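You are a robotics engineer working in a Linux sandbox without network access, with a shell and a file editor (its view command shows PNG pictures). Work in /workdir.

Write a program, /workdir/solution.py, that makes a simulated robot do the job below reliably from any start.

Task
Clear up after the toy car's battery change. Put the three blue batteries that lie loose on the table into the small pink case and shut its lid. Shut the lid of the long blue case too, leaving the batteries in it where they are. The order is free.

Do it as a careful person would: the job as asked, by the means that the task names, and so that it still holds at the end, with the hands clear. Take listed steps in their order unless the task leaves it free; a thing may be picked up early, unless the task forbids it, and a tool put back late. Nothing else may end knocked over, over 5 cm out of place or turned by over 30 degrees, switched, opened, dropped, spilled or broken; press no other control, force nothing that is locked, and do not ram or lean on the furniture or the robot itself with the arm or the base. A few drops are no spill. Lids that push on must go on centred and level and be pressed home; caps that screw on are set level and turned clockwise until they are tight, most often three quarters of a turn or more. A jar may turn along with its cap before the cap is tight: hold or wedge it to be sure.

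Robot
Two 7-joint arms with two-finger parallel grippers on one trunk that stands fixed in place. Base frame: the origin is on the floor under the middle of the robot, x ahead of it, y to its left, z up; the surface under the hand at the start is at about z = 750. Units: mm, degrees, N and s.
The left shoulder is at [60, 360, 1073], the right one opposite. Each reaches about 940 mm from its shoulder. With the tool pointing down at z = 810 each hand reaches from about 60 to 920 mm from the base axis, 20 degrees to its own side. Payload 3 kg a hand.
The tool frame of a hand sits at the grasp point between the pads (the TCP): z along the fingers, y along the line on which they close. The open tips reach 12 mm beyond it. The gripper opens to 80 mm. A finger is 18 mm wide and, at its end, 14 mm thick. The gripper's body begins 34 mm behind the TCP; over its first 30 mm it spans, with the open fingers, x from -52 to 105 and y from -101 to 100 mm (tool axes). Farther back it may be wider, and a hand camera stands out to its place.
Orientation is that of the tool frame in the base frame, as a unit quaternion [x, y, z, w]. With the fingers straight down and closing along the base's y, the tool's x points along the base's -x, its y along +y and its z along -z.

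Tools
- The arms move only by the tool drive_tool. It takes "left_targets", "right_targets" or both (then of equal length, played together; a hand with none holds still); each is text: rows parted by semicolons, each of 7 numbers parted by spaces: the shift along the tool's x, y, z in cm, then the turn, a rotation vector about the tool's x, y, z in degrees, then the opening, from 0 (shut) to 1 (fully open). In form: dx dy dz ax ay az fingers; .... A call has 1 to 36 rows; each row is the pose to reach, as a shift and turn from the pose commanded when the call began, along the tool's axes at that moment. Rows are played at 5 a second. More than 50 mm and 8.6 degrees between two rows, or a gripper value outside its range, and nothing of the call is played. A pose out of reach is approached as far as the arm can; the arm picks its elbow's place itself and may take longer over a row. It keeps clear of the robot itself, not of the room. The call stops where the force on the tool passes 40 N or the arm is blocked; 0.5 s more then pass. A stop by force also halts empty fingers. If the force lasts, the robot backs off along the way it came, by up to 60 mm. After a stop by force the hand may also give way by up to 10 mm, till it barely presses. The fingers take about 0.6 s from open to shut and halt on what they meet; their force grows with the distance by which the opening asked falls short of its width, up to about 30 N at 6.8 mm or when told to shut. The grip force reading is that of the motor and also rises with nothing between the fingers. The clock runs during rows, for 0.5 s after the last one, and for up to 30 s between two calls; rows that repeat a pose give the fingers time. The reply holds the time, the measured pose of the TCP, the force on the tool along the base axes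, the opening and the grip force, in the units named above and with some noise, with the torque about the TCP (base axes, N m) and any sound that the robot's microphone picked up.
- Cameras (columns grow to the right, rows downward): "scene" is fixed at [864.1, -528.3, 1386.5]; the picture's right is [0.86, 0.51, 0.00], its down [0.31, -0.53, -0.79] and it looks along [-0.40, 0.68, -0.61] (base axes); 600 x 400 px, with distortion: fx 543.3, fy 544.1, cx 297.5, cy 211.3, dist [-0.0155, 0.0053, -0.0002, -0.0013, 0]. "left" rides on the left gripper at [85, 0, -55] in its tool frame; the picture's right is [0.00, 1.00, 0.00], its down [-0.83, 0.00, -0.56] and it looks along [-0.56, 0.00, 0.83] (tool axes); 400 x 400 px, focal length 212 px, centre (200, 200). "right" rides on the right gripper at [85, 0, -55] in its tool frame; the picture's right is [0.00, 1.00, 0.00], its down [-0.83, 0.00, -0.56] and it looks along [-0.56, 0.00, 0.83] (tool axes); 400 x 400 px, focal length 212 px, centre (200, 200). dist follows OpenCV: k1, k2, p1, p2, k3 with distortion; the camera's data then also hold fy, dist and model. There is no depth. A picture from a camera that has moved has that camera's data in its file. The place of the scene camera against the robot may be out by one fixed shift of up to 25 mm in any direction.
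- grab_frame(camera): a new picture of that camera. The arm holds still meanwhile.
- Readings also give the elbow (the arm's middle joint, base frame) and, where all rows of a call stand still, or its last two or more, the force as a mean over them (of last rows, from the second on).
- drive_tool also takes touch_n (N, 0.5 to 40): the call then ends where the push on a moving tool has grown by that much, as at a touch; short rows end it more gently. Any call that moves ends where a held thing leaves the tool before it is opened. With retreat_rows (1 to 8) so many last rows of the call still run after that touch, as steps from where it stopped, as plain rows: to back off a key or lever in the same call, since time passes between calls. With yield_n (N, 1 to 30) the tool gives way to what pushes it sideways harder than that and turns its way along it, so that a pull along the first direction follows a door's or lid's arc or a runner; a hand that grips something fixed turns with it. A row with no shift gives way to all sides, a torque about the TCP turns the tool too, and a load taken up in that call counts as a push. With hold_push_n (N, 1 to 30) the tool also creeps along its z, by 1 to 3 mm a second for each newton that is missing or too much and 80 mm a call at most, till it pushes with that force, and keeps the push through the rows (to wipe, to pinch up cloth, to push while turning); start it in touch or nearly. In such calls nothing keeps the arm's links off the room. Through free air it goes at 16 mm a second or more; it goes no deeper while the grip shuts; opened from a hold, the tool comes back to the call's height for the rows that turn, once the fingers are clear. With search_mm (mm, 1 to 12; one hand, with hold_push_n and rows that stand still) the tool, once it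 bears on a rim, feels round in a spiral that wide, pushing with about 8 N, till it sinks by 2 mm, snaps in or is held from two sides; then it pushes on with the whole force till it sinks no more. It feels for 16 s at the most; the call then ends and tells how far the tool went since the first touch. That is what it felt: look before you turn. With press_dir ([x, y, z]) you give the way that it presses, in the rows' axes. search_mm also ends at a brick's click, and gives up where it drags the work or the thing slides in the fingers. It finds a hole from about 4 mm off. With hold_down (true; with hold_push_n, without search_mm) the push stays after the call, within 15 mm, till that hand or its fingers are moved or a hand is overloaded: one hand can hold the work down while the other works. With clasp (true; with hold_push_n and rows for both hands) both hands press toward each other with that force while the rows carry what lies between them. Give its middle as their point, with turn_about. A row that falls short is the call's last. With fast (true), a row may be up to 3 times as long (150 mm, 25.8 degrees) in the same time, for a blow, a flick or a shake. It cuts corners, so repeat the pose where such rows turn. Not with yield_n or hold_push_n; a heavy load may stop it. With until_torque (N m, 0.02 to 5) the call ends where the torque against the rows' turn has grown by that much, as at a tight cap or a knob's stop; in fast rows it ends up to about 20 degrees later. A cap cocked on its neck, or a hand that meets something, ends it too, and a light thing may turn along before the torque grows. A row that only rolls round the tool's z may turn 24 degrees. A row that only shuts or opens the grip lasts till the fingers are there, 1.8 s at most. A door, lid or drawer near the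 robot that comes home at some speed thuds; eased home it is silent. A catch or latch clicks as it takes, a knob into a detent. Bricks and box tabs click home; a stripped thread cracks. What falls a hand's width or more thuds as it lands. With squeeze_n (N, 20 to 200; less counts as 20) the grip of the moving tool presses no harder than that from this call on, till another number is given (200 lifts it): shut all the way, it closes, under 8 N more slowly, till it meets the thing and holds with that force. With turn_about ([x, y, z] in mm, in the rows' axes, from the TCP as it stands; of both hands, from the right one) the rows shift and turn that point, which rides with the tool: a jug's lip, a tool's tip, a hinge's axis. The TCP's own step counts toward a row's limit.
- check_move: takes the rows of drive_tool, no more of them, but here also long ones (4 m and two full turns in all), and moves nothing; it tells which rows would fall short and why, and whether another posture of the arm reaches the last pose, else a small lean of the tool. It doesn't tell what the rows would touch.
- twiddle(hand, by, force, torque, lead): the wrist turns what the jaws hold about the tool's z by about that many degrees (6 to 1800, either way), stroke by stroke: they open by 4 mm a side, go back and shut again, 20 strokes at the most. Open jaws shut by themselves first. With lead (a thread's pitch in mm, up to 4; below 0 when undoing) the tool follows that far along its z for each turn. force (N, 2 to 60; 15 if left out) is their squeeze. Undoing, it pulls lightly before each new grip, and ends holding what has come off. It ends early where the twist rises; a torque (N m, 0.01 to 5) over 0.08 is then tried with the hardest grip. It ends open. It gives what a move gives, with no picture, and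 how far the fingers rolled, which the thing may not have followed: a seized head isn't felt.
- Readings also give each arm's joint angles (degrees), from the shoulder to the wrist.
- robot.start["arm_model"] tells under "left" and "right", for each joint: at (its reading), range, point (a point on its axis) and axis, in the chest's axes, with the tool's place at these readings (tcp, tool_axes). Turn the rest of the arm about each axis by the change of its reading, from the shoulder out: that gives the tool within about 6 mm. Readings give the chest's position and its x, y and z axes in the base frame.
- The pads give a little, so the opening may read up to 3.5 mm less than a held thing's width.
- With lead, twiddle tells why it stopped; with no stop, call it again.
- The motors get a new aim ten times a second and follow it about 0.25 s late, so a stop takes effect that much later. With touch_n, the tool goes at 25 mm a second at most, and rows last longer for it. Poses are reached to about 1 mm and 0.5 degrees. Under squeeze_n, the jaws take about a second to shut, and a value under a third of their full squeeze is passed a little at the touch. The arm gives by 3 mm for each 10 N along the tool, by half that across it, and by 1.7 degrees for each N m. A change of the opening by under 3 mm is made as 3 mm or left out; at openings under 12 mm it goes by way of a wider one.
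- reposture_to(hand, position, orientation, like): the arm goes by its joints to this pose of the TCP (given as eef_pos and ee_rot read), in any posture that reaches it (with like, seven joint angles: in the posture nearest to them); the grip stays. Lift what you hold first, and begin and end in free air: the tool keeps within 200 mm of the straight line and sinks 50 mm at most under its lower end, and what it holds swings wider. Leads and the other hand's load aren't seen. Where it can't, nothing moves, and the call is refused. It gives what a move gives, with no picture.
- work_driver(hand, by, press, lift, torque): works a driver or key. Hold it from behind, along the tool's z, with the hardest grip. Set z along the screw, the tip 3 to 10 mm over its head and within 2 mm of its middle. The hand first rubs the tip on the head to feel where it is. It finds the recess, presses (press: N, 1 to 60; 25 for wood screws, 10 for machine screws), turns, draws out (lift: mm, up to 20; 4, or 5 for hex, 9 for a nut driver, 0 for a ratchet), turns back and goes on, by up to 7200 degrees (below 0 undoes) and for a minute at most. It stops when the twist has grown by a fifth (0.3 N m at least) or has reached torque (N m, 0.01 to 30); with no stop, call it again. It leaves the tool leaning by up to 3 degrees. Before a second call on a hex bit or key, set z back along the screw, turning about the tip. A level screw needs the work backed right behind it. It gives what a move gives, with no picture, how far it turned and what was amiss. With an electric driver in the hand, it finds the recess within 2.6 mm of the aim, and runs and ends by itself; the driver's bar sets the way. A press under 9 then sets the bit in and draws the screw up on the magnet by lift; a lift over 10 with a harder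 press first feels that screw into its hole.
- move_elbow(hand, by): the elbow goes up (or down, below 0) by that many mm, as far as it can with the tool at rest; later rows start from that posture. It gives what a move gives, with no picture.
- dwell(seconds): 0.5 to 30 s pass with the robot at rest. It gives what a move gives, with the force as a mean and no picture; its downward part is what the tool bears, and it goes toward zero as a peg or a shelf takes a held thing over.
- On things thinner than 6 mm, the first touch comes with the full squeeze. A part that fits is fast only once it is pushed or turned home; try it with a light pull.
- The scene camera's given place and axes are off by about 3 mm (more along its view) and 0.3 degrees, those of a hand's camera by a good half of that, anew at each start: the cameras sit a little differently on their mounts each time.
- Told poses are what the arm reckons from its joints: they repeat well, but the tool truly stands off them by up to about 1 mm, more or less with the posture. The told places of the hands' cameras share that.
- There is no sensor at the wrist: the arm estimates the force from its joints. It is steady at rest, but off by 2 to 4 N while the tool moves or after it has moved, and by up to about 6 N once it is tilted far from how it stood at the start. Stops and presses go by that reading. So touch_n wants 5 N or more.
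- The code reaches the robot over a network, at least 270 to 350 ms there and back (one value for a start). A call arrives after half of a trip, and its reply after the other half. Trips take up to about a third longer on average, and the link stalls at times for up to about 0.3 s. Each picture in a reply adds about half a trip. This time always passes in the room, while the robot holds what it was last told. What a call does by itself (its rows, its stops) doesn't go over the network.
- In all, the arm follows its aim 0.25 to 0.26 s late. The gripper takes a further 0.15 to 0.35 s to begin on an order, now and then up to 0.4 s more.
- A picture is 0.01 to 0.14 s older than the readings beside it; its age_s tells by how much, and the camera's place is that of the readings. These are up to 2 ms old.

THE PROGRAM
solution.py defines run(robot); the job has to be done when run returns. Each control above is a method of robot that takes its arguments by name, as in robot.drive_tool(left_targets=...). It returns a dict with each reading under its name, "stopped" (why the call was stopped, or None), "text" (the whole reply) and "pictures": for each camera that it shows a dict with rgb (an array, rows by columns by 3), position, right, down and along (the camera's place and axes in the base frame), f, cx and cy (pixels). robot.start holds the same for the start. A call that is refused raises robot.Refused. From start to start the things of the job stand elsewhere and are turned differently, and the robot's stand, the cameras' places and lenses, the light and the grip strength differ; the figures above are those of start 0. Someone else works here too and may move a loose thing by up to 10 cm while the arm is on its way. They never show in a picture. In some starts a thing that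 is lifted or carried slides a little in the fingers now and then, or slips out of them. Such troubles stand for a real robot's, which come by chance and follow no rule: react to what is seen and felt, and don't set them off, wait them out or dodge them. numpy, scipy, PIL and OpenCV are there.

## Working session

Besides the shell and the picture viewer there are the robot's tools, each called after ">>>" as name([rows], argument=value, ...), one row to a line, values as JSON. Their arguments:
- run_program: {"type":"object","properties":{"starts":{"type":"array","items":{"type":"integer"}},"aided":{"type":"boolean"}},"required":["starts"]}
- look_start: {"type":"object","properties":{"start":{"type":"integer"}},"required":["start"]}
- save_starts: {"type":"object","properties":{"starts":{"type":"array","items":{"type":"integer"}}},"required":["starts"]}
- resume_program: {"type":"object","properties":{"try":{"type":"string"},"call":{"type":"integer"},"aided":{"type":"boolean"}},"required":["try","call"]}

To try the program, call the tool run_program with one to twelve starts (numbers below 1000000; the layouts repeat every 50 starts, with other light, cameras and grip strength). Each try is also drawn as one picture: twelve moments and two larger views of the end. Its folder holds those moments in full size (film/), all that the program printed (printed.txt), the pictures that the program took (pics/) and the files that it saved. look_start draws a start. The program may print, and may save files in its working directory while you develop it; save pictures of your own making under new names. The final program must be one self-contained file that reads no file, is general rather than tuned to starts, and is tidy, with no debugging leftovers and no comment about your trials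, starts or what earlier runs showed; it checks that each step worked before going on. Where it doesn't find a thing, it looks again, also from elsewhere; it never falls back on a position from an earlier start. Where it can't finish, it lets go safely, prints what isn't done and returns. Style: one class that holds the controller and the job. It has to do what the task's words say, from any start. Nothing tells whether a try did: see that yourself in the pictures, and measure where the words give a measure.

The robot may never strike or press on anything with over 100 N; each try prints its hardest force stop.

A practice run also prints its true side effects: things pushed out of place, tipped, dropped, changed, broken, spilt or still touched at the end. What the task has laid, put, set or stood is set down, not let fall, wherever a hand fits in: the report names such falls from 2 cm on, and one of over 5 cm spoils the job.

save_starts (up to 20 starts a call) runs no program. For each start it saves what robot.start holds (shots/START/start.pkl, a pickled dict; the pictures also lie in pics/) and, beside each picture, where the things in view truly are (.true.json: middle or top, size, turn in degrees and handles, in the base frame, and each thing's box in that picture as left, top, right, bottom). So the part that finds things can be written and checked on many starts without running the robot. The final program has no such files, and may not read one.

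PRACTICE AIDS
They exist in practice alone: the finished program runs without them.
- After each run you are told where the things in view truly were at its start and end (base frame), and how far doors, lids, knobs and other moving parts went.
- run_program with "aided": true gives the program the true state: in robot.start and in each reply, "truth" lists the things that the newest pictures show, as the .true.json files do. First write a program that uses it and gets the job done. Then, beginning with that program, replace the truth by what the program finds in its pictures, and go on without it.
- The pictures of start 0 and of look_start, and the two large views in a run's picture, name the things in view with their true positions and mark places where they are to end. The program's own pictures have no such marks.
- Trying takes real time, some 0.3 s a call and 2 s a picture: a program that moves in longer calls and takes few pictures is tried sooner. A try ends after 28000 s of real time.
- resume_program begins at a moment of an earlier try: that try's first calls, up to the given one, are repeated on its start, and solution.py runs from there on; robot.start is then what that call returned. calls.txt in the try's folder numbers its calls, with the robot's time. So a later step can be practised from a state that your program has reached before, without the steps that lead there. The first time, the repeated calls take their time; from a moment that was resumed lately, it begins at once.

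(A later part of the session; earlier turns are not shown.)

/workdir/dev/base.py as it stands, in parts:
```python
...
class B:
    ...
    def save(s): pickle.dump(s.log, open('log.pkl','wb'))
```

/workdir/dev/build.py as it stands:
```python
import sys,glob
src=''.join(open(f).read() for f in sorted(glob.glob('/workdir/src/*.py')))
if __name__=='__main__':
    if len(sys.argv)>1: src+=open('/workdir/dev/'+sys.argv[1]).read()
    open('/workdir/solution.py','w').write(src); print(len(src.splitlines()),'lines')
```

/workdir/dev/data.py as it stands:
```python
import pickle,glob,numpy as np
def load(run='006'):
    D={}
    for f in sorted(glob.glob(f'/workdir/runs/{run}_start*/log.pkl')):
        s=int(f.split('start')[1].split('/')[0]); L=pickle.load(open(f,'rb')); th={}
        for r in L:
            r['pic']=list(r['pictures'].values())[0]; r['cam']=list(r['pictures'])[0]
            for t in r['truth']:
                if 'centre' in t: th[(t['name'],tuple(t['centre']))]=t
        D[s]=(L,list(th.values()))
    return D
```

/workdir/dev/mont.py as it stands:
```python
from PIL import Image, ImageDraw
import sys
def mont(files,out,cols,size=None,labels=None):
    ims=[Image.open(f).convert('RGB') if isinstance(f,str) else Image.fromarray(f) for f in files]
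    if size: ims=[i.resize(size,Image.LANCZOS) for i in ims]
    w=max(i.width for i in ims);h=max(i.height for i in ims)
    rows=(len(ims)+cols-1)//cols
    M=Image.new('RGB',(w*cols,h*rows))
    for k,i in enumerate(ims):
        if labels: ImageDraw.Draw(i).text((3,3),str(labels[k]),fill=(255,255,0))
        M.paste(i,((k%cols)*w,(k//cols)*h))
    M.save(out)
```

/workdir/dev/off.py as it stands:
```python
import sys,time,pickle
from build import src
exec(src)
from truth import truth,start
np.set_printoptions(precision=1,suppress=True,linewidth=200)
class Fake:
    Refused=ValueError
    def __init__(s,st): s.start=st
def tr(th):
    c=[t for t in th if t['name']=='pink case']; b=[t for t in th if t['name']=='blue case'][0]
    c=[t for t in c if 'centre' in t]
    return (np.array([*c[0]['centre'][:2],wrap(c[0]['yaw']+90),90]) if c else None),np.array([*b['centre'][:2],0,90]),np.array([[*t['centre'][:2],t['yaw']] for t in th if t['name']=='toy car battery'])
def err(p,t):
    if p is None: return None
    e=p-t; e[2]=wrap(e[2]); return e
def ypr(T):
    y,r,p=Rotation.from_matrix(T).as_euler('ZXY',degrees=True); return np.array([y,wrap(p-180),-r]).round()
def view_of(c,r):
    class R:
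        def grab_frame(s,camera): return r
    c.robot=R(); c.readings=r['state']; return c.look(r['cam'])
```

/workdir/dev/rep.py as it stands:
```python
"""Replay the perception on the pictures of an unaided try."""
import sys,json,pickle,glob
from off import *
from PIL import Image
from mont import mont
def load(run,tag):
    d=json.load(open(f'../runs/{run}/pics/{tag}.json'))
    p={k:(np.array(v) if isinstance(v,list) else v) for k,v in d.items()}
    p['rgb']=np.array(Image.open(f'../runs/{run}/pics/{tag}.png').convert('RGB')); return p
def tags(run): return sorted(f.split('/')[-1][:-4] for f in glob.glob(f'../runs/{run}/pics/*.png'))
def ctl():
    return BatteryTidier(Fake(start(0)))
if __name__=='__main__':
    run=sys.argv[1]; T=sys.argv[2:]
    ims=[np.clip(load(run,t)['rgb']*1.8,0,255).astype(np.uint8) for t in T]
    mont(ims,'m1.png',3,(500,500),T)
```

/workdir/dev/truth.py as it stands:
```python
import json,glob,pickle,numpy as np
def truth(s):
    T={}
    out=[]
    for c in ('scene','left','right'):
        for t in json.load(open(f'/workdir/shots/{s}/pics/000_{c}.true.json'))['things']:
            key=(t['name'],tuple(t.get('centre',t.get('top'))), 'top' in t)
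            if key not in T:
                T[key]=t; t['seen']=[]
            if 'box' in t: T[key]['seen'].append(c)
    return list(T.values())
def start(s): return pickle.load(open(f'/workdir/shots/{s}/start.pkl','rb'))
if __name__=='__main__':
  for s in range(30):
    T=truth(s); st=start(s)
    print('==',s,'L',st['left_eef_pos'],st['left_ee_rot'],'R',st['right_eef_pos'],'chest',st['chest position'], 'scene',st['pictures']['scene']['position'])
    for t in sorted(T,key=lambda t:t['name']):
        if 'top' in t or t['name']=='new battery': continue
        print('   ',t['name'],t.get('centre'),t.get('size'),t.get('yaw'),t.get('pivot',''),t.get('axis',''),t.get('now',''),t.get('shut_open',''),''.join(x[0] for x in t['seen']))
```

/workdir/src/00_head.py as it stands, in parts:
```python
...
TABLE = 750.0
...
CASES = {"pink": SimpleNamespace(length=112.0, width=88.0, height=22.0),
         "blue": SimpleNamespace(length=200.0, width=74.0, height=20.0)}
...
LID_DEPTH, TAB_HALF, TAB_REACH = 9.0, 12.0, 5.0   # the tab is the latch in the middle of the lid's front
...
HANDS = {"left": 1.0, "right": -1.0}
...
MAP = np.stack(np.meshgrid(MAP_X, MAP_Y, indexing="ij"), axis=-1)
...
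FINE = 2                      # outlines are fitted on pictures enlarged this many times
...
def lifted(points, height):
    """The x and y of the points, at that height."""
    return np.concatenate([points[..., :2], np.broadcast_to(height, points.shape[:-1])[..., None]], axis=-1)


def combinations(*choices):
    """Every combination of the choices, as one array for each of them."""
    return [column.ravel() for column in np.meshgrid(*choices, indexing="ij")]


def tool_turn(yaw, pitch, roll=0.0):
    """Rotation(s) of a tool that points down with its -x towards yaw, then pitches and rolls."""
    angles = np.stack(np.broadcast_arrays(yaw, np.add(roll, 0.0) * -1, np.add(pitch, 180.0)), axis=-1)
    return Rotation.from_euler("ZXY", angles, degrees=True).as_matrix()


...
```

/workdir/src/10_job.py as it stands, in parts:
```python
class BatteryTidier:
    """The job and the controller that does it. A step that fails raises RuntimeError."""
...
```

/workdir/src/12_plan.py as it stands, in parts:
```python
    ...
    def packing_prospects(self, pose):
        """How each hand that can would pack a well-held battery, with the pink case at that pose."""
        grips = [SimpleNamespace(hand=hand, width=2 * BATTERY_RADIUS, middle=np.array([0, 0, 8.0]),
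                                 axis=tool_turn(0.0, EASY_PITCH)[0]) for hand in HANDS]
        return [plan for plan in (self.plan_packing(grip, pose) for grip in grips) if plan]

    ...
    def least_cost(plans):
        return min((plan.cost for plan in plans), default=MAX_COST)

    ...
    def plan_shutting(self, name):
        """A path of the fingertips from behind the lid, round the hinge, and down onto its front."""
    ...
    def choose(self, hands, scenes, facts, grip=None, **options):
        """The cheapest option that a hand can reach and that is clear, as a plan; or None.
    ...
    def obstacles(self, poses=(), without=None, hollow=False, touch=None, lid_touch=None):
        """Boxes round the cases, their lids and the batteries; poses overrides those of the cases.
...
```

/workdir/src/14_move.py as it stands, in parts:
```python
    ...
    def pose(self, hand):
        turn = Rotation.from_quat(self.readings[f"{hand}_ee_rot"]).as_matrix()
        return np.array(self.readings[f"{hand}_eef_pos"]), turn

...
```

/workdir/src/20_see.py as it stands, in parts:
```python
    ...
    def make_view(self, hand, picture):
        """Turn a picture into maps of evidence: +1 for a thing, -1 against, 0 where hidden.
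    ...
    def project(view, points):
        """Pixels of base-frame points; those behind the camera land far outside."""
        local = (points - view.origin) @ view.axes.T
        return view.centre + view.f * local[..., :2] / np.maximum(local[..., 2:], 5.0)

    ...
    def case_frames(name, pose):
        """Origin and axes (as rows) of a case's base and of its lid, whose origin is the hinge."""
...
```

>>> run_program(starts=[35,36,37,38,39,40,41,42], aided=false)

```text
start 35: the program ran to its end; ended at 242 s after 86 calls; force stops 0; side effects: none; picture: runs/018_start35/film.png
truly, at the start (base frame, mm): toy car battery middle [813.0, 249.0, 757.0], turned -36.0 degrees; pink case top [687.0, 69.0, 754.0], turned 160.0 degrees; toy car battery middle [727.0, 174.0, 757.0], turned 170.0 degrees; toy car battery middle [622.0, 256.0, 757.0], turned 104.0 degrees; pink case lid middle [670.0, 22.0, 818.0], turned to 90.0 degrees (shut 0.0, open 95.0); blue case lid middle [713.0, -250.0, 808.0], turned to 90.0 degrees (shut 0.0, open 95.0); new battery middle [650.0, -184.0, 761.0], turned -88.0 degrees; blue case middle [670.0, -250.0, 760.0], turned -90.0 degrees; new battery middle [666.0, -186.0, 761.0], turned -91.0 degrees; new battery middle [683.0, -192.0, 761.0], turned 94.0 degrees; pink case middle [687.0, 69.0, 761.0], turned 160.0 degrees; plush bee middle [867.0, 367.0, 778.0]; radio car middle [871.0, -320.0, 778.0], turned -90.0 degrees; reverse button middle [797.0, 483.0, 777.0], slid to -0.0 (shut 0.0, open 2.0); remote control middle [762.0, 490.0, 763.0], turned -86.0 degrees; forward button middle [796.0, 500.0, 777.0], slid to -0.0 (shut 0.0, open 2.0)
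truly, at the end (base frame, mm): toy car battery middle [668.0, 76.0, 761.0], turned -110.0 degrees; pink case top [689.0, 68.0, 754.0], turned 160.0 degrees; toy car battery middle [727.0, 47.0, 761.0], turned 67.0 degrees; toy car battery middle [700.0, 59.0, 761.0], turned 68.0 degrees; pink case lid middle [689.0, 69.0, 777.0], turned to -0.0 degrees (shut 0.0, open 95.0); blue case lid middle [670.0, -250.0, 775.0], turned to -0.0 degrees (shut 0.0, open 95.0)
truly, parts that move: pink case lid turns from 0 (shut) to 95 (open) degrees: 90 at the start, -0 to 90 on the way, -0 at the end; blue case lid turns from 0 (shut) to 95 (open) degrees: 90 at the start, -0 to 90 on the way, -0 at the end; reverse button slides from 0 (shut) to 2 (open) mm: -0 at the start, -0 to -0 on the way, -0 at the end; forward button slides from 0 (shut) to 2 (open) mm: -0 at the start, -0 to -0 on the way, -0 at the end; front wheel pair turns from 0 (shut) to 360 (open) degrees: -0 at the start, -0 to -0 on the way, -0 at the end; test button slides from 0 (shut) to 3 (open) mm: -0 at the start, -0 to -0 on the way, -0 at the end; rear wheel pair turns from 0 (shut) to 360 (open) degrees: -0 at the start, -0 to -0 on the way, -0 at the end; clear case lid turns from 0 (shut) to 95 (open) degrees: -0 at the start, -0 to -0 on the way, -0 at the end
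Done: batteries packed, both lids shut.

start 36: the program ran to its end; ended at 244 s after 86 calls; force stops 0; side effects: none; picture: runs/018_start36/film.png
truly, at the start (base frame, mm): toy car battery middle [806.0, 258.0, 757.0], turned 65.0 degrees; pink case top [515.0, 51.0, 754.0], turned -174.0 degrees; toy car battery middle [702.0, 164.0, 757.0], turned 18.0 degrees; toy car battery middle [651.0, 88.0, 757.0], turned 56.0 degrees; pink case lid middle [520.0, 1.0, 818.0], turned to 90.0 degrees (shut 0.0, open 95.0); blue case lid middle [663.0, -200.0, 808.0], turned to 90.0 degrees (shut 0.0, open 95.0); new battery middle [600.0, -134.0, 761.0], turned -88.0 degrees; new battery middle [616.0, -136.0, 761.0], turned -91.0 degrees; blue case middle [620.0, -200.0, 760.0], turned -90.0 degrees; new battery middle [633.0, -142.0, 761.0], turned 94.0 degrees; plush bee middle [817.0, 417.0, 778.0]; pink case middle [515.0, 51.0, 761.0], turned -174.0 degrees; remote control middle [712.0, 540.0, 763.0], turned -86.0 degrees; plastic pot plant middle [714.0, 634.0, 823.0], turned -90.0 degrees
truly, at the end (base frame, mm): toy car battery middle [497.0, 43.0, 761.0], turned -84.0 degrees; pink case top [516.0, 51.0, 754.0], turned -174.0 degrees; toy car battery middle [561.0, 50.0, 761.0], turned 93.0 degrees; toy car battery middle [544.0, 58.0, 761.0], turned 93.0 degrees; pink case lid middle [516.0, 52.0, 777.0], turned to -0.0 degrees (shut 0.0, open 95.0); blue case lid middle [619.0, -200.0, 775.0], turned to -0.0 degrees (shut 0.0, open 95.0)
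truly, parts that move: pink case lid turns from 0 (shut) to 95 (open) degrees: 90 at the start, -0 to 90.1 on the way, -0 at the end; blue case lid turns from 0 (shut) to 95 (open) degrees: 90 at the start, -0 to 90 on the way, -0 at the end; reverse button slides from 0 (shut) to 2 (open) mm: -0 at the start, -0 to -0 on the way, -0 at the end; forward button slides from 0 (shut) to 2 (open) mm: -0 at the start, -0 to -0 on the way, -0 at the end; rear wheel pair turns from 0 (shut) to 360 (open) degrees: -0 at the start, -0 to -0 on the way, -0 at the end; front wheel pair turns from 0 (shut) to 360 (open) degrees: -0 at the start, -0 to -0 on the way, -0 at the end; test button slides from 0 (shut) to 3 (open) mm: -0 at the start, -0 to -0 on the way, -0 at the end; clear case lid turns from 0 (shut) to 95 (open) degrees: -0 at the start, -0 to -0 on the way, -0 at the end
Done: batteries packed, both lids shut.

start 37: the program ran to its end; ended at 265 s after 86 calls; force stops 0; side effects: none; picture: runs/018_start37/film.png
truly, at the start (base frame, mm): toy car battery middle [751.0, 230.0, 757.0], turned -90.0 degrees; pink case top [757.0, 59.0, 754.0], turned 34.0 degrees; toy car battery middle [503.0, 35.0, 757.0], turned -28.0 degrees; toy car battery middle [684.0, 198.0, 757.0], turned 59.0 degrees; pink case lid middle [729.0, 100.0, 818.0], turned to 90.0 degrees (shut 0.0, open 95.0); blue case lid middle [613.0, -300.0, 808.0], turned to 90.0 degrees (shut 0.0, open 95.0); new battery middle [550.0, -234.0, 761.0], turned -88.0 degrees; new battery middle [566.0, -236.0, 761.0], turned -91.0 degrees; new battery middle [583.0, -242.0, 761.0], turned 94.0 degrees; blue case middle [570.0, -300.0, 760.0], turned -90.0 degrees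; pink case middle [757.0, 59.0, 761.0], turned 34.0 degrees; plush bee middle [767.0, 317.0, 778.0]; reverse button middle [697.0, 433.0, 777.0], slid to -0.0 (shut 0.0, open 2.0); remote control middle [662.0, 440.0, 763.0], turned -86.0 degrees; forward button middle [695.0, 450.0, 777.0], slid to -0.0 (shut 0.0, open 2.0); rear wheel pair middle [786.0, -370.0, 764.0], turned to -0.0 degrees (shut 0.0, open 360.0)
truly, at the end (base frame, mm): toy car battery middle [745.0, 48.0, 761.0], turned -40.0 degrees; pink case top [761.0, 64.0, 754.0], turned 34.0 degrees; toy car battery middle [799.0, 79.0, 761.0], turned -70.0 degrees; toy car battery middle [776.0, 59.0, 761.0], turned -58.0 degrees; pink case lid middle [761.0, 63.0, 777.0], turned to -0.0 degrees (shut 0.0, open 95.0); blue case lid middle [570.0, -300.0, 775.0], turned to -0.0 degrees (shut 0.0, open 95.0); blue case middle [570.0, -300.0, 760.0], turned -90.0 degrees
truly, parts that move: pink case lid turns from 0 (shut) to 95 (open) degrees: 90 at the start, -0 to 90 on the way, -0 at the end; blue case lid turns from 0 (shut) to 95 (open) degrees: 90 at the start, -0 to 90 on the way, -0 at the end; reverse button slides from 0 (shut) to 2 (open) mm: -0 at the start, -0 to -0 on the way, -0 at the end; forward button slides from 0 (shut) to 2 (open) mm: -0 at the start, -0 to -0 on the way, -0 at the end; rear wheel pair turns from 0 (shut) to 360 (open) degrees: -0 at the start, -0 to -0 on the way, -0 at the end; clear case lid turns from 0 (shut) to 95 (open) degrees: -0 at the start, -0 to -0 on the way, -0 at the end; front wheel pair turns from 0 (shut) to 360 (open) degrees: -0 at the start, -0 to -0 on the way, -0 at the end; test button slides from 0 (shut) to 3 (open) mm: -0 at the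 start, -0 to -0 on the way, -0 at the end
Done: batteries packed, both lids shut.

start 38: the program ran to its end; ended at 248 s after 86 calls; force stops 0; side effects: none; picture: runs/018_start38/film.png
truly, at the start (base frame, mm): toy car battery middle [645.0, 180.0, 757.0], turned -82.0 degrees; pink case top [654.0, 29.0, 754.0], turned 143.0 degrees; toy car battery middle [556.0, 278.0, 757.0], turned -116.0 degrees; toy car battery middle [517.0, 215.0, 757.0], turned -39.0 degrees; pink case lid middle [624.0, -11.0, 818.0], turned to 90.0 degrees (shut 0.0, open 95.0); blue case lid middle [663.0, -200.0, 808.0], turned to 90.0 degrees (shut 0.0, open 95.0); new battery middle [600.0, -134.0, 761.0], turned -88.0 degrees; blue case middle [620.0, -200.0, 760.0], turned -90.0 degrees; new battery middle [616.0, -136.0, 761.0], turned -91.0 degrees; new battery middle [633.0, -142.0, 761.0], turned 94.0 degrees; rear wheel pair middle [719.0, -270.0, 764.0], turned to -0.0 degrees (shut 0.0, open 360.0); radio car middle [774.0, -270.0, 778.0], turned -90.0 degrees; pink case middle [654.0, 29.0, 761.0], turned 143.0 degrees; front wheel pair middle [831.0, -270.0, 764.0], turned to -0.0 degrees (shut 0.0, open 360.0); plush bee middle [817.0, 417.0, 778.0]; remote control middle [712.0, 540.0, 763.0], turned -86.0 degrees
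truly, at the end (base frame, mm): toy car battery middle [678.0, 10.0, 761.0], turned -127.0 degrees; pink case top [655.0, 28.0, 754.0], turned 143.0 degrees; toy car battery middle [687.0, -4.0, 761.0], turned -127.0 degrees; toy car battery middle [637.0, 43.0, 761.0], turned 53.0 degrees; pink case lid middle [656.0, 29.0, 777.0], turned to -0.0 degrees (shut 0.0, open 95.0); blue case lid middle [620.0, -200.0, 775.0], turned to -0.0 degrees (shut 0.0, open 95.0)
truly, parts that move: pink case lid turns from 0 (shut) to 95 (open) degrees: 90 at the start, -0 to 90.1 on the way, -0 at the end; blue case lid turns from 0 (shut) to 95 (open) degrees: 90 at the start, -0 to 90 on the way, -0 at the end; rear wheel pair turns from 0 (shut) to 360 (open) degrees: -0 at the start, -0 to -0 on the way, -0 at the end; front wheel pair turns from 0 (shut) to 360 (open) degrees: -0 at the start, -0 to -0 on the way, -0 at the end; reverse button slides from 0 (shut) to 2 (open) mm: -0 at the start, -0 to -0 on the way, -0 at the end; forward button slides from 0 (shut) to 2 (open) mm: -0 at the start, -0 to -0 on the way, -0 at the end; test button slides from 0 (shut) to 3 (open) mm: -0 at the start, -0 to -0 on the way, -0 at the end
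Done: batteries packed, both lids shut.

start 39: the program ran to its end; ended at 275 s after 88 calls; force stops 0; side effects: none; picture: runs/018_start39/film.png
truly, at the start (base frame, mm): toy car battery middle [690.0, 39.0, 757.0], turned 38.0 degrees; pink case top [740.0, -107.0, 754.0], turned 158.0 degrees; toy car battery middle [729.0, 115.0, 757.0], turned -159.0 degrees; toy car battery middle [605.0, 266.0, 757.0], turned -45.0 degrees; pink case lid middle [721.0, -153.0, 818.0], turned to 90.0 degrees (shut 0.0, open 95.0); blue case lid middle [663.0, -250.0, 808.0], turned to 90.0 degrees (shut 0.0, open 95.0); blue case middle [620.0, -250.0, 760.0], turned -90.0 degrees; new battery middle [600.0, -184.0, 761.0], turned -88.0 degrees; new battery middle [616.0, -186.0, 761.0], turned -91.0 degrees; new battery middle [633.0, -192.0, 761.0], turned 94.0 degrees; plush bee middle [817.0, 367.0, 778.0]; radio car middle [835.0, -320.0, 778.0], turned -90.0 degrees; pink case middle [740.0, -107.0, 761.0], turned 158.0 degrees; reverse button middle [747.0, 483.0, 777.0], slid to -0.0 (shut 0.0, open 2.0); remote control middle [712.0, 490.0, 763.0], turned -86.0 degrees; forward button middle [746.0, 500.0, 777.0], slid to -0.0 (shut 0.0, open 2.0)
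truly, at the end (base frame, mm): toy car battery middle [790.0, -115.0, 761.0], turned -116.0 degrees; pink case top [746.0, -110.0, 754.0], turned 157.0 degrees; toy car battery middle [762.0, -108.0, 761.0], turned 81.0 degrees; toy car battery middle [724.0, -102.0, 761.0], turned -96.0 degrees; pink case lid middle [747.0, -109.0, 777.0], turned to -0.0 degrees (shut 0.0, open 95.0); blue case lid middle [620.0, -250.0, 775.0], turned to -0.0 degrees (shut 0.0, open 95.0)
truly, parts that move: pink case lid turns from 0 (shut) to 95 (open) degrees: 90 at the start, -0 to 90 on the way, -0 at the end; blue case lid turns from 0 (shut) to 95 (open) degrees: 90 at the start, -0 to 90 on the way, -0 at the end; reverse button slides from 0 (shut) to 2 (open) mm: -0 at the start, -0 to -0 on the way, -0 at the end; forward button slides from 0 (shut) to 2 (open) mm: -0 at the start, -0 to -0 on the way, -0 at the end; rear wheel pair turns from 0 (shut) to 360 (open) degrees: -0 at the start, -0 to -0 on the way, -0 at the end; front wheel pair turns from 0 (shut) to 360 (open) degrees: -0 at the start, -0 to -0 on the way, -0 at the end; test button slides from 0 (shut) to 3 (open) mm: -0 at the start, -0 to -0 on the way, -0 at the end; clear case lid turns from 0 (shut) to 95 (open) degrees: -0 at the start, -0 to -0 on the way, -0 at the end
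Done: batteries packed, both lids shut.

start 40: the program ran to its end; ended at 148 s after 38 calls; force stops 0; side effects: none; picture: runs/018_start40/film.png
truly, at the start (base frame, mm): toy car battery middle [879.0, 131.0, 757.0], turned 37.0 degrees; pink case top [876.0, -87.0, 754.0], turned 85.0 degrees; toy car battery middle [734.0, 82.0, 757.0], turned 53.0 degrees; toy car battery middle [753.0, 226.0, 757.0], turned -171.0 degrees; pink case lid middle [826.0, -83.0, 818.0], turned to 90.0 degrees (shut 0.0, open 95.0); blue case lid middle [713.0, -250.0, 808.0], turned to 90.0 degrees (shut 0.0, open 95.0); blue case middle [670.0, -250.0, 760.0], turned -90.0 degrees; new battery middle [650.0, -184.0, 761.0], turned -88.0 degrees; new battery middle [666.0, -186.0, 761.0], turned -91.0 degrees; new battery middle [683.0, -192.0, 761.0], turned 94.0 degrees; plastic pot plant middle [764.0, 584.0, 823.0], turned -90.0 degrees; notebook middle [780.0, -580.0, 756.0], turned -6.0 degrees
truly, at the end (base frame, mm): toy car battery middle [879.0, 131.0, 757.0], turned 37.0 degrees; pink case top [843.0, -68.0, 754.0], turned 85.0 degrees; toy car battery middle [734.0, 82.0, 757.0], turned 53.0 degrees; toy car battery middle [753.0, 226.0, 757.0], turned -171.0 degrees; pink case lid middle [791.0, -63.0, 818.0], turned to 92.1 degrees (shut 0.0, open 95.0); blue case lid middle [669.0, -250.0, 775.0], turned to -0.0 degrees (shut 0.0, open 95.0)
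truly, parts that move: pink case lid turns from 0 (shut) to 95 (open) degrees: 90 at the start, 90 to 92.2 on the way, 92.1 at the end; blue case lid turns from 0 (shut) to 95 (open) degrees: 90 at the start, -0 to 90 on the way, -0 at the end; reverse button slides from 0 (shut) to 2 (open) mm: -0 at the start, -0 to -0 on the way, -0 at the end; forward button slides from 0 (shut) to 2 (open) mm: -0 at the start, -0 to -0 on the way, -0 at the end; rear wheel pair turns from 0 (shut) to 360 (open) degrees: -0 at the start, -0 to -0 on the way, -0 at the end; front wheel pair turns from 0 (shut) to 360 (open) degrees: -0 at the start, -0 to -0 on the way, -0 at the end; test button slides from 0 (shut) to 3 (open) mm: -0 at the start, -0 to -0 on the way, -0 at the end
Could not pick up battery 1: neither hand could lay it in the case
Could not pick up battery 1: neither hand could lay it in the case
Could not pick up battery 1: neither hand could lay it in the case
Could not pick up battery 1: neither hand could lay it in the case
Could not pick up battery 1: neither hand could lay it in the case
Not done: the pink case is not shut; only 0 of 3 batteries were seen in the pink case

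start 41: the program ran to its end; ended at 235 s after 86 calls; force stops 0; side effects: none; picture: runs/018_start41/film.png
truly, at the start (base frame, mm): toy car battery middle [772.0, 283.0, 757.0], turned -155.0 degrees; pink case top [626.0, 171.0, 754.0], turned -114.0 degrees; toy car battery middle [612.0, 317.0, 757.0], turned -39.0 degrees; toy car battery middle [780.0, 150.0, 757.0], turned -85.0 degrees; pink case lid middle [672.0, 150.0, 818.0], turned to 90.0 degrees (shut 0.0, open 95.0); blue case lid middle [713.0, -200.0, 808.0], turned to 90.0 degrees (shut 0.0, open 95.0); new battery middle [650.0, -134.0, 761.0], turned -88.0 degrees; new battery middle [666.0, -136.0, 761.0], turned -91.0 degrees; blue case middle [670.0, -200.0, 760.0], turned -90.0 degrees; new battery middle [683.0, -142.0, 761.0], turned 94.0 degrees
truly, at the end (base frame, mm): toy car battery middle [644.0, 212.0, 761.0], turned -24.0 degrees; pink case top [627.0, 171.0, 754.0], turned -114.0 degrees; toy car battery middle [630.0, 179.0, 761.0], turned -25.0 degrees; toy car battery middle [619.0, 152.0, 761.0], turned -24.0 degrees; pink case lid middle [625.0, 171.0, 777.0], turned to -0.0 degrees (shut 0.0, open 95.0); blue case lid middle [670.0, -200.0, 775.0], turned to -0.0 degrees (shut 0.0, open 95.0)
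truly, parts that move: pink case lid turns from 0 (shut) to 95 (open) degrees: 90 at the start, -0 to 90 on the way, -0 at the end; blue case lid turns from 0 (shut) to 95 (open) degrees: 90 at the start, -0 to 90 on the way, -0 at the end; forward button slides from 0 (shut) to 2 (open) mm: -0 at the start, -0 to -0 on the way, -0 at the end; rear wheel pair turns from 0 (shut) to 360 (open) degrees: -0 at the start, -0 to -0 on the way, -0 at the end; front wheel pair turns from 0 (shut) to 360 (open) degrees: -0 at the start, -0 to -0 on the way, -0 at the end; clear case lid turns from 0 (shut) to 95 (open) degrees: -0 at the start, -0 to -0 on the way, -0 at the end
Done: batteries packed, both lids shut.

start 42: the program ran to its end; ended at 251 s after 86 calls; force stops 0; side effects: none; picture: runs/018_start42/film.png
truly, at the start (base frame, mm): toy car battery middle [878.0, 161.0, 757.0], turned -136.0 degrees; pink case top [616.0, 175.0, 754.0], turned 159.0 degrees; toy car battery middle [713.0, 31.0, 757.0], turned 11.0 degrees; toy car battery middle [825.0, 103.0, 757.0], turned -97.0 degrees; pink case lid middle [599.0, 128.0, 818.0], turned to 90.0 degrees (shut 0.0, open 95.0); blue case lid middle [713.0, -250.0, 808.0], turned to 90.0 degrees (shut 0.0, open 95.0); pink case middle [616.0, 175.0, 761.0], turned 159.0 degrees; new battery middle [650.0, -184.0, 761.0], turned -88.0 degrees; new battery middle [666.0, -186.0, 761.0], turned -91.0 degrees; new battery middle [683.0, -192.0, 761.0], turned 94.0 degrees; blue case middle [670.0, -250.0, 760.0], turned -90.0 degrees; remote control middle [762.0, 490.0, 763.0], turned -86.0 degrees; reverse button middle [797.0, 483.0, 777.0], slid to -0.0 (shut 0.0, open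 2.0); plush bee middle [867.0, 367.0, 778.0]; plastic pot plant middle [764.0, 584.0, 823.0], turned -90.0 degrees
truly, at the end (base frame, mm): toy car battery middle [594.0, 183.0, 761.0], turned 70.0 degrees; pink case top [617.0, 174.0, 754.0], turned 159.0 degrees; toy car battery middle [659.0, 161.0, 761.0], turned 68.0 degrees; toy car battery middle [639.0, 166.0, 761.0], turned -112.0 degrees; pink case lid middle [618.0, 176.0, 777.0], turned to -0.0 degrees (shut 0.0, open 95.0); blue case lid middle [670.0, -250.0, 775.0], turned to -0.0 degrees (shut 0.0, open 95.0)
truly, parts that move: pink case lid turns from 0 (shut) to 95 (open) degrees: 90 at the start, -0 to 90 on the way, -0 at the end; blue case lid turns from 0 (shut) to 95 (open) degrees: 90 at the start, -0 to 90 on the way, -0 at the end; reverse button slides from 0 (shut) to 2 (open) mm: -0 at the start, -0 to -0 on the way, -0 at the end; rear wheel pair turns from 0 (shut) to 360 (open) degrees: -0 at the start, -0 to -0 on the way, -0 at the end; front wheel pair turns from 0 (shut) to 360 (open) degrees: -0 at the start, -0 to -0 on the way, -0 at the end; test button slides from 0 (shut) to 3 (open) mm: -0 at the start, -0 to -0 on the way, -0 at the end; clear case lid turns from 0 (shut) to 95 (open) degrees: -0 at the start, -0 to -0 on the way, -0 at the end
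Done: batteries packed, both lids shut.
```

View /workdir/runs/018_start40/film.png

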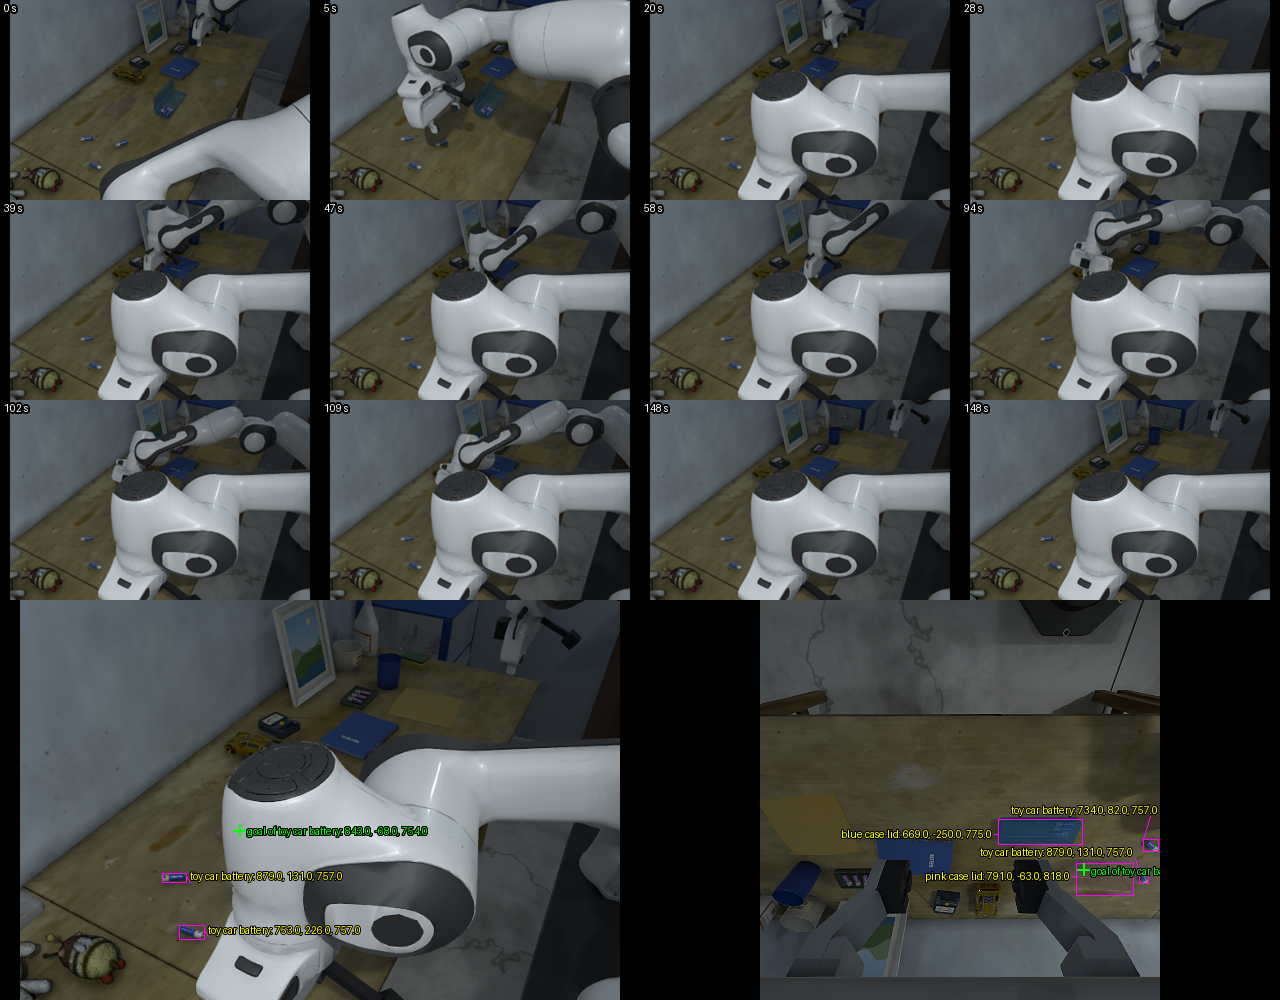

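```bash
cd /workdir/dev; cat tplan.py thard.py; python - <<'EOF'
import pickle,numpy as np
L=pickle.load(open('lay.pkl','rb')); print(type(L), len(L)); print(L[0] if not isinstance(L,dict) else list(L.items())[0])
EOF
```

```text
from off import *
from data import load
import os
if not os.path.exists('lay.pkl'):
    D=load(); lay={}
    for s in range(30):
        P,B,b=tr(D[s][1] if s in D else truth(s))
        if P is not None: lay[s]=(P,B,b)
    pickle.dump(lay,open('lay.pkl','wb'))
lay=pickle.load(open('lay.pkl','rb'))
def sim(P,B,bats,verbose=True):
    c=BatteryTidier(Fake(start(0))); c.cases=dict(pink=P.copy(),blue=B.copy()); c.loose=list(bats); c.hands_out={'right'}
    o=[]; t=time.time(); worst=0
    def f(tag,p):
        nonlocal worst
        c.hands_out={p.hand}; worst=max(worst,p.cost); y=ypr(p.turn)
        return '%s%s(%d,%d)%.1f'%(tag,p.hand[0],y[1],y[2],p.cost)
    try:
        o.append(f('B',c.plan_shutting('blue'))); c.cases['blue'][3]=0
        for it in range(8):
            if not c.loose: break
            k=c.packing_prospects(c.cases['pink']); least=c.least_cost(k)
            if not c.fetched and (not k or (not c.packed and least>HARD_COST)):
                p=c.plan_fetching(); o.append(f('FETCH%.1f'%least,p)+str(p.goal-P)); P=c.cases['pink']=p.goal; c.fetched=True; continue
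            if least>=MAX_COST: raise RuntimeError('no pack')
            p=c.plan_pick(k); b=p.anchor; turn=p.turn
            o.append(f('|g' if p.width<20 else '|AX',p)+'s%d'%wrap(ypr(turn)[0]-b[2],180))
            axis = heading(b[2]) @ turn * ([0, 1, 0] if p.width > BATTERY_HALF else [1, 0, 1])
            middle = (lifted(b, 757.) - p.path[0]) @ turn * [1, 0, 1]
            c.grip=SimpleNamespace(hand=p.hand,width=p.width,middle=middle,axis=axis/norm(axis),prospect=least); c.loose=[x for x in c.loose if x is not b]
            p=c.plan_delivery(); m=p.path[1]+p.turn@middle; q=np.array([m[0],m[1],bearing(p.turn@axis)])
            if p.case and len(c.packed)==1:
                d=p.path[1]-p.path[0]
                if norm(d)>0:
                    d=d[:2]/norm(d); c.packed[0][:2]+=d*max(0,31-(c.packed[0][:2]-m[:2])@d)
            if p.case: c.packed.append(q); o.append(f('p',p)+'u%d d%d'%((m[:2]-P[:2])@heading(P[2]-90)[:2],p.drop))
            else: c.loose.append(q); o.append(f('STAGE',p))
            c.grip=None
        if c.loose: o.append('LOOP'); worst=99
        o.append(f('|P',c.plan_shutting('pink')))
    except RuntimeError as e: o.append('FAIL '+str(e)); worst=99
    return worst,' '.join(o)+' t%.0f'%(time.time()-t)
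if __name__=='__main__':
    for s in map(int,sys.argv[1:]) if sys.argv[1:] else lay: print(s,sim(*lay[s])[1],flush=True)
from off import *
c=BatteryTidier(Fake(start(0)))
for xy in ((805,-31),(840,0),(860,120)):
  o=[]
  for yaw in range(-180,180,30):
    P=np.array([*xy,yaw,90.]); c.cases=dict(pink=P,blue=np.array([620,-280,0,0.]))
    t=time.time(); p=c.plan_shutting('pink',P); t=time.time()-t
    k=c.packing_costs(P)
    o.append('%d:%s/%.1f'%(yaw,'%.1f(%d)'%(p.cost,ypr(p.turn)[1]) if p else '--',min(k.values())))
  print(xy,*o,'%.1f'%t,flush=True)
<class 'dict'> 29
(0, (array([563.,  58., 134.,  90.]), array([ 570., -200.,    0.,   90.]), array([[763., 151.,  96.],
       [604., 200.,  41.],
       [733.,  32., -16.]])))
```

```bash
cd /workdir/dev; cat > addlay.py <<'EOF'
import pickle,numpy as np
L=pickle.load(open('lay.pkl','rb'))
new={30:((643,33,-21),(570,-250),[(679,184,-100),(556,262,-85),(380,190,0)]),
31:((536,-92,-122),(620,-300),[(645,-38,68),(657,175,25),(561,113,-156)]),
32:((881,-93,-4),(620,-250),[(563,272,79),(525,188,-91),(616,56,-39)]),
33:((454,28,-68),(570,-200),[(651,32,95),(750,124,65),(543,180,-104)]),
34:((745,83,-86),(670,-250),[(765,269,-142),(547,260,-9),(618,-34,96)]),
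35:((687,69,160),(670,-250),[(813,249,-36),(727,174,170),(622,256,104)]),
36:((515,51,-174),(620,-200),[(806,258,65),(702,164,18),(651,88,56)]),
37:((757,59,34),(570,-300),[(751,230,-90),(503,35,-28),(684,198,59)]),
38:((654,29,143),(620,-200),[(645,180,-82),(556,278,-116),(517,215,-39)]),
39:((740,-107,158),(620,-250),[(690,39,38),(729,115,-159),(605,266,-45)]),
40:((876,-87,85),(670,-250),[(879,131,37),(734,82,53),(753,226,-171)]),
41:((626,171,-114),(670,-200),[(772,283,-155),(612,317,-39),(780,150,-85)]),
42:((616,175,159),(670,-250),[(878,161,-136),(713,31,11),(825,103,-97)])}
for s,(p,b,bs) in new.items(): L[s]=(np.array([p[0],p[1],(p[2]+270)%360-180,90.]),np.array([*b,0,90.]),np.array(bs,float))
pickle.dump(L,open('lay.pkl','wb'))
A=np.array([[s,*P[:3],*(P[:2]-B[:2]),B[0]] for s,(P,B,b) in L.items()]).astype(int)
print('layout x y hinge dx dy bluex'); print(A[np.argsort(-A[:,1])][:16].tolist())
print('dx',A[:,4].min(),A[:,4].max(),'dy',A[:,5].min(),A[:,5].max())
b=np.vstack([bb[:,:2]-B[:2] for P,B,bb in L.values()]); print('bat rel',b.min(0),b.max(0))
EOF
python addlay.py; cat > wall.py <<'EOF'
from rep import *
ims=[]
for run in ['018_start40','015_start32']:
    c=ctl(); V=[]; pts=lifted(MAP,TABLE); acc=0;w=0
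    for t in tags(run)[3:9]:
        p=load(run,t); v=c.make_view(t.split('_')[1],p)
        px=(c.project(v,pts)/FINE).astype(np.float32); ok=(px>0).all(-1)&(px[...,0]<399)&(px[...,1]<250)
        acc=acc+cv2.remap(p['rgb'].astype(np.float32),px,None,cv2.INTER_LINEAR)*ok[...,None]; w=w+ok
    im=np.clip(1.5*acc/np.maximum(w,1)[...,None],0,255).astype(np.uint8)[::-1,::-1].copy()
    for x in (900,1000): im[int((1100-x)/2),::4]=255
    ims.append(im)
mont(ims,'m1.png',2)
EOF
OMP_NUM_THREADS=1 python wall.py
```

```text
layout x y hinge dx dy bluex
[[32, 881, -93, 86, 261, 157, 620], [40, 876, -87, 175, 206, 163, 670], [8, 857, 67, 102, 237, 367, 620], [18, 833, -21, 113, 213, 229, 620], [24, 815, 61, 155, 245, 261, 570], [29, 805, -31, -12, 185, 219, 620], [7, 768, 151, 0, 148, 401, 620], [37, 757, 59, 124, 187, 359, 570], [14, 749, 26, 146, 129, 276, 620], [34, 745, 83, 4, 75, 333, 670], [26, 745, -210, -115, 125, 90, 620], [9, 742, 141, 134, 172, 391, 570], [39, 740, -107, -112, 120, 143, 620], [6, 738, 94, -81, 68, 294, 670], [25, 736, 51, -133, 116, 301, 620], [23, 720, -23, 100, 100, 227, 620]]
dx -122 261 dy 90 478
bat rel [-190.  202.] [338. 540.]
```

View /workdir/dev/m1.png

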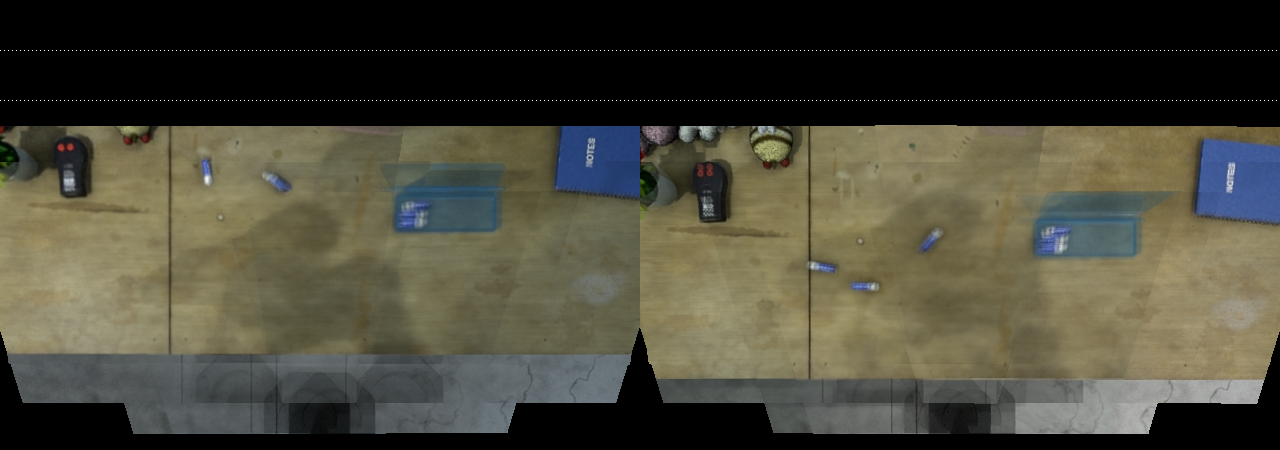

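```bash
cd /workdir/dev; sed -i 's/px\[...,1\]<250/px[...,1]<262)\&(px[...,1]>100/; s/tags(run)\[3:9\]/tags(run)[3:14]/; s/pts=lifted(MAP,TABLE)/pts=lifted(MAP+[200,0],TABLE)/; s/(1100-x)/(1300-x)/; s/(900,1000)/(900,1000,1100)/; s/mont(ims,.m1.png.,2)/mont([i[:300] for i in ims],"m1.png",2)/' wall.py; OMP_NUM_THREADS=1 python wall.py; python - <<'EOF'
from rep import *
run='018_start40'
T=tags(run); print(T)
mont([np.clip(load(run,t)['rgb']*1.6,0,255).astype(np.uint8) for t in T[-3:]],'m2.png',3,None,T[-3:])
from PIL import Image
a,b=Image.open('m1.png'),Image.open('m2.png'); M=Image.new('RGB',(1280,700)); M.paste(a,(0,0)); M.paste(b,(0,300)); M.save('m1.png')
EOF
```

```text
['000_left', '000_right', '000_scene', '004_left', '006_left', '009_left', '013_right', '015_right', '018_right', '021_right', '023_right', '033_right', '036_right', '038_right', '048_right']
```

View /workdir/dev/m1.png

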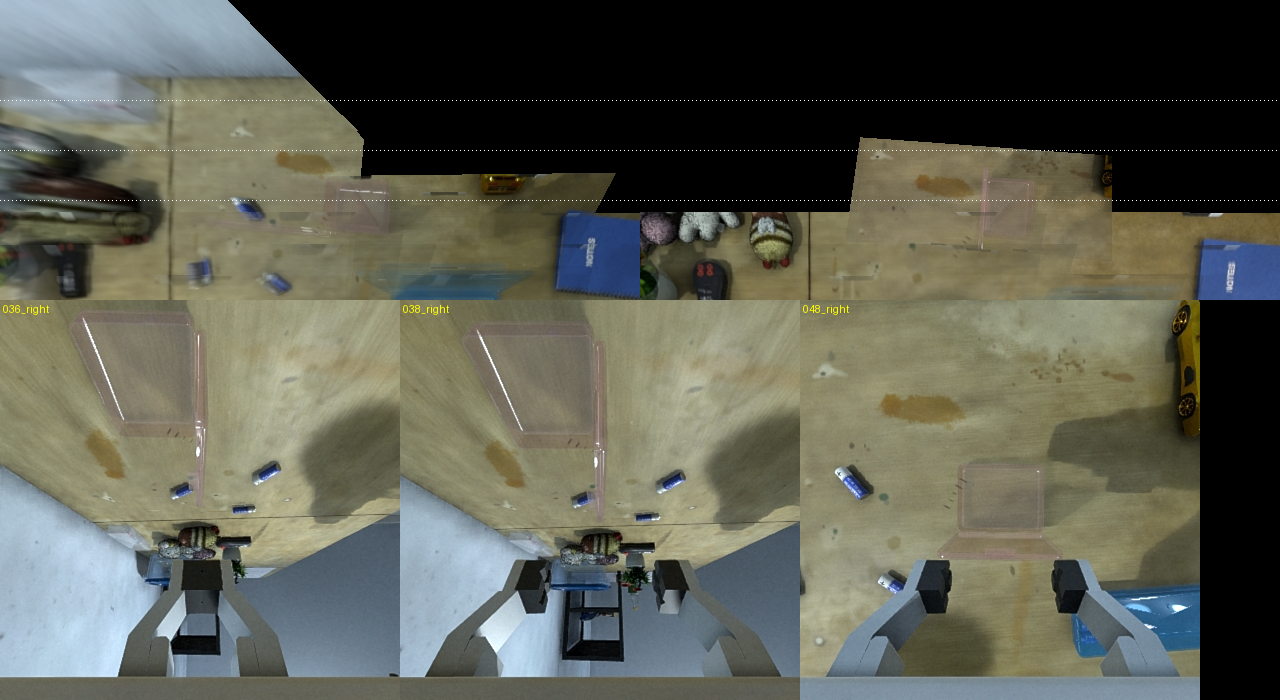

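```bash
cd /workdir/dev; cat > tmap.py <<'EOF'
from off import *
c=BatteryTidier(Fake(start(0)))
def grip(pose):
    flip, pitch, roll, along = combinations((0, 180), np.arange(-30, 46, 15), (0, 8, -8), (32.0, -32.0))
    turn = tool_turn(pose[2] + 90 + flip, pitch, roll)
    _, (hinge, axes) = c.case_frames("pink", pose)
    path=hinge + np.outer(along, axes[0]) + [0, CASES["pink"].width - 4, LID_DEPTH / 2] @ axes
    p=c.choose(dict.fromkeys(HANDS, 0.0), [c.obstacles()], {}, path=path[:,None], turn=turn, opening=np.full(len(turn), 50.0), cost=abs(pitch) / 40 + abs(roll) / 6)
    return '%.0f'%p.cost if p else '-'
def shut(P):
    c.cases['pink']=P
    try: return '%.0f'%c.plan_shutting('pink').cost
    except RuntimeError: return '-'
for xy in eval(sys.argv[1]):
  o=[]
  for yaw in range(-180,180,30):
    P=np.array([*xy,yaw,90.]); c.cases=dict(pink=P,blue=np.array([620,-300,0,0.]))
    g=grip(P); k=c.least_cost(c.packing_prospects(P)); s=shut(P); s2=shut(P-[30,0,0,0])
    o.append('%d:p%.0f g%s s%s/%s'%(yaw,k,g,s,s2))
  print(xy,*o,sep=' | ',flush=True)
EOF
(OMP_NUM_THREADS=1 python tmap.py '[(880,-90),(780,0)]' > a.txt &  OMP_NUM_THREADS=1 python tmap.py '[(840,-10),(700,0)]' > b.txt; wait); cat a.txt b.txt
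```

```text
(880, -90) | -180:p20 g2 s4/2 | -150:p20 g3 s4/2 | -120:p20 g1 s4/3 | -90:p20 g1 s4/3 | -60:p10 g1 s4/3 | -30:p7 g5 s-/5 | 0:p5 g- s-/- | 30:p4 g- s-/- | 60:p6 g4 s-/6 | 90:p9 g1 s5/4 | 120:p20 g1 s4/3 | 150:p20 g1 s4/3
(780, 0) | -180:p20 g0 s2/1 | -150:p9 g0 s2/1 | -120:p6 g0 s2/1 | -90:p4 g0 s2/1 | -60:p2 g0 s2/1 | -30:p2 g1 s4/2 | 0:p2 g4 s5/3 | 30:p2 g1 s4/2 | 60:p2 g0 s2/1 | 90:p4 g0 s2/1 | 120:p6 g0 s2/1 | 150:p9 g0 s2/1
(840, -10) | -180:p20 g1 s3/2 | -150:p20 g1 s4/2 | -120:p20 g1 s4/2 | -90:p8 g1 s3/2 | -60:p6 g1 s4/3 | -30:p4 g3 s6/5 | 0:p4 g- s-/7 | 30:p3 g4 s7/5 | 60:p5 g1 s4/3 | 90:p7 g1 s4/3 | 120:p11 g1 s3/3 | 150:p20 g1 s3/2
(700, 0) | -180:p5 g0 s0/0 | -150:p3 g0 s0/0 | -120:p2 g0 s0/0 | -90:p2 g0 s0/0 | -60:p2 g0 s0/0 | -30:p2 g0 s1/0 | 0:p2 g0 s1/1 | 30:p2 g0 s1/0 | 60:p2 g0 s0/0 | 90:p2 g0 s0/0 | 120:p2 g0 s0/0 | 150:p3 g0 s0/0
```

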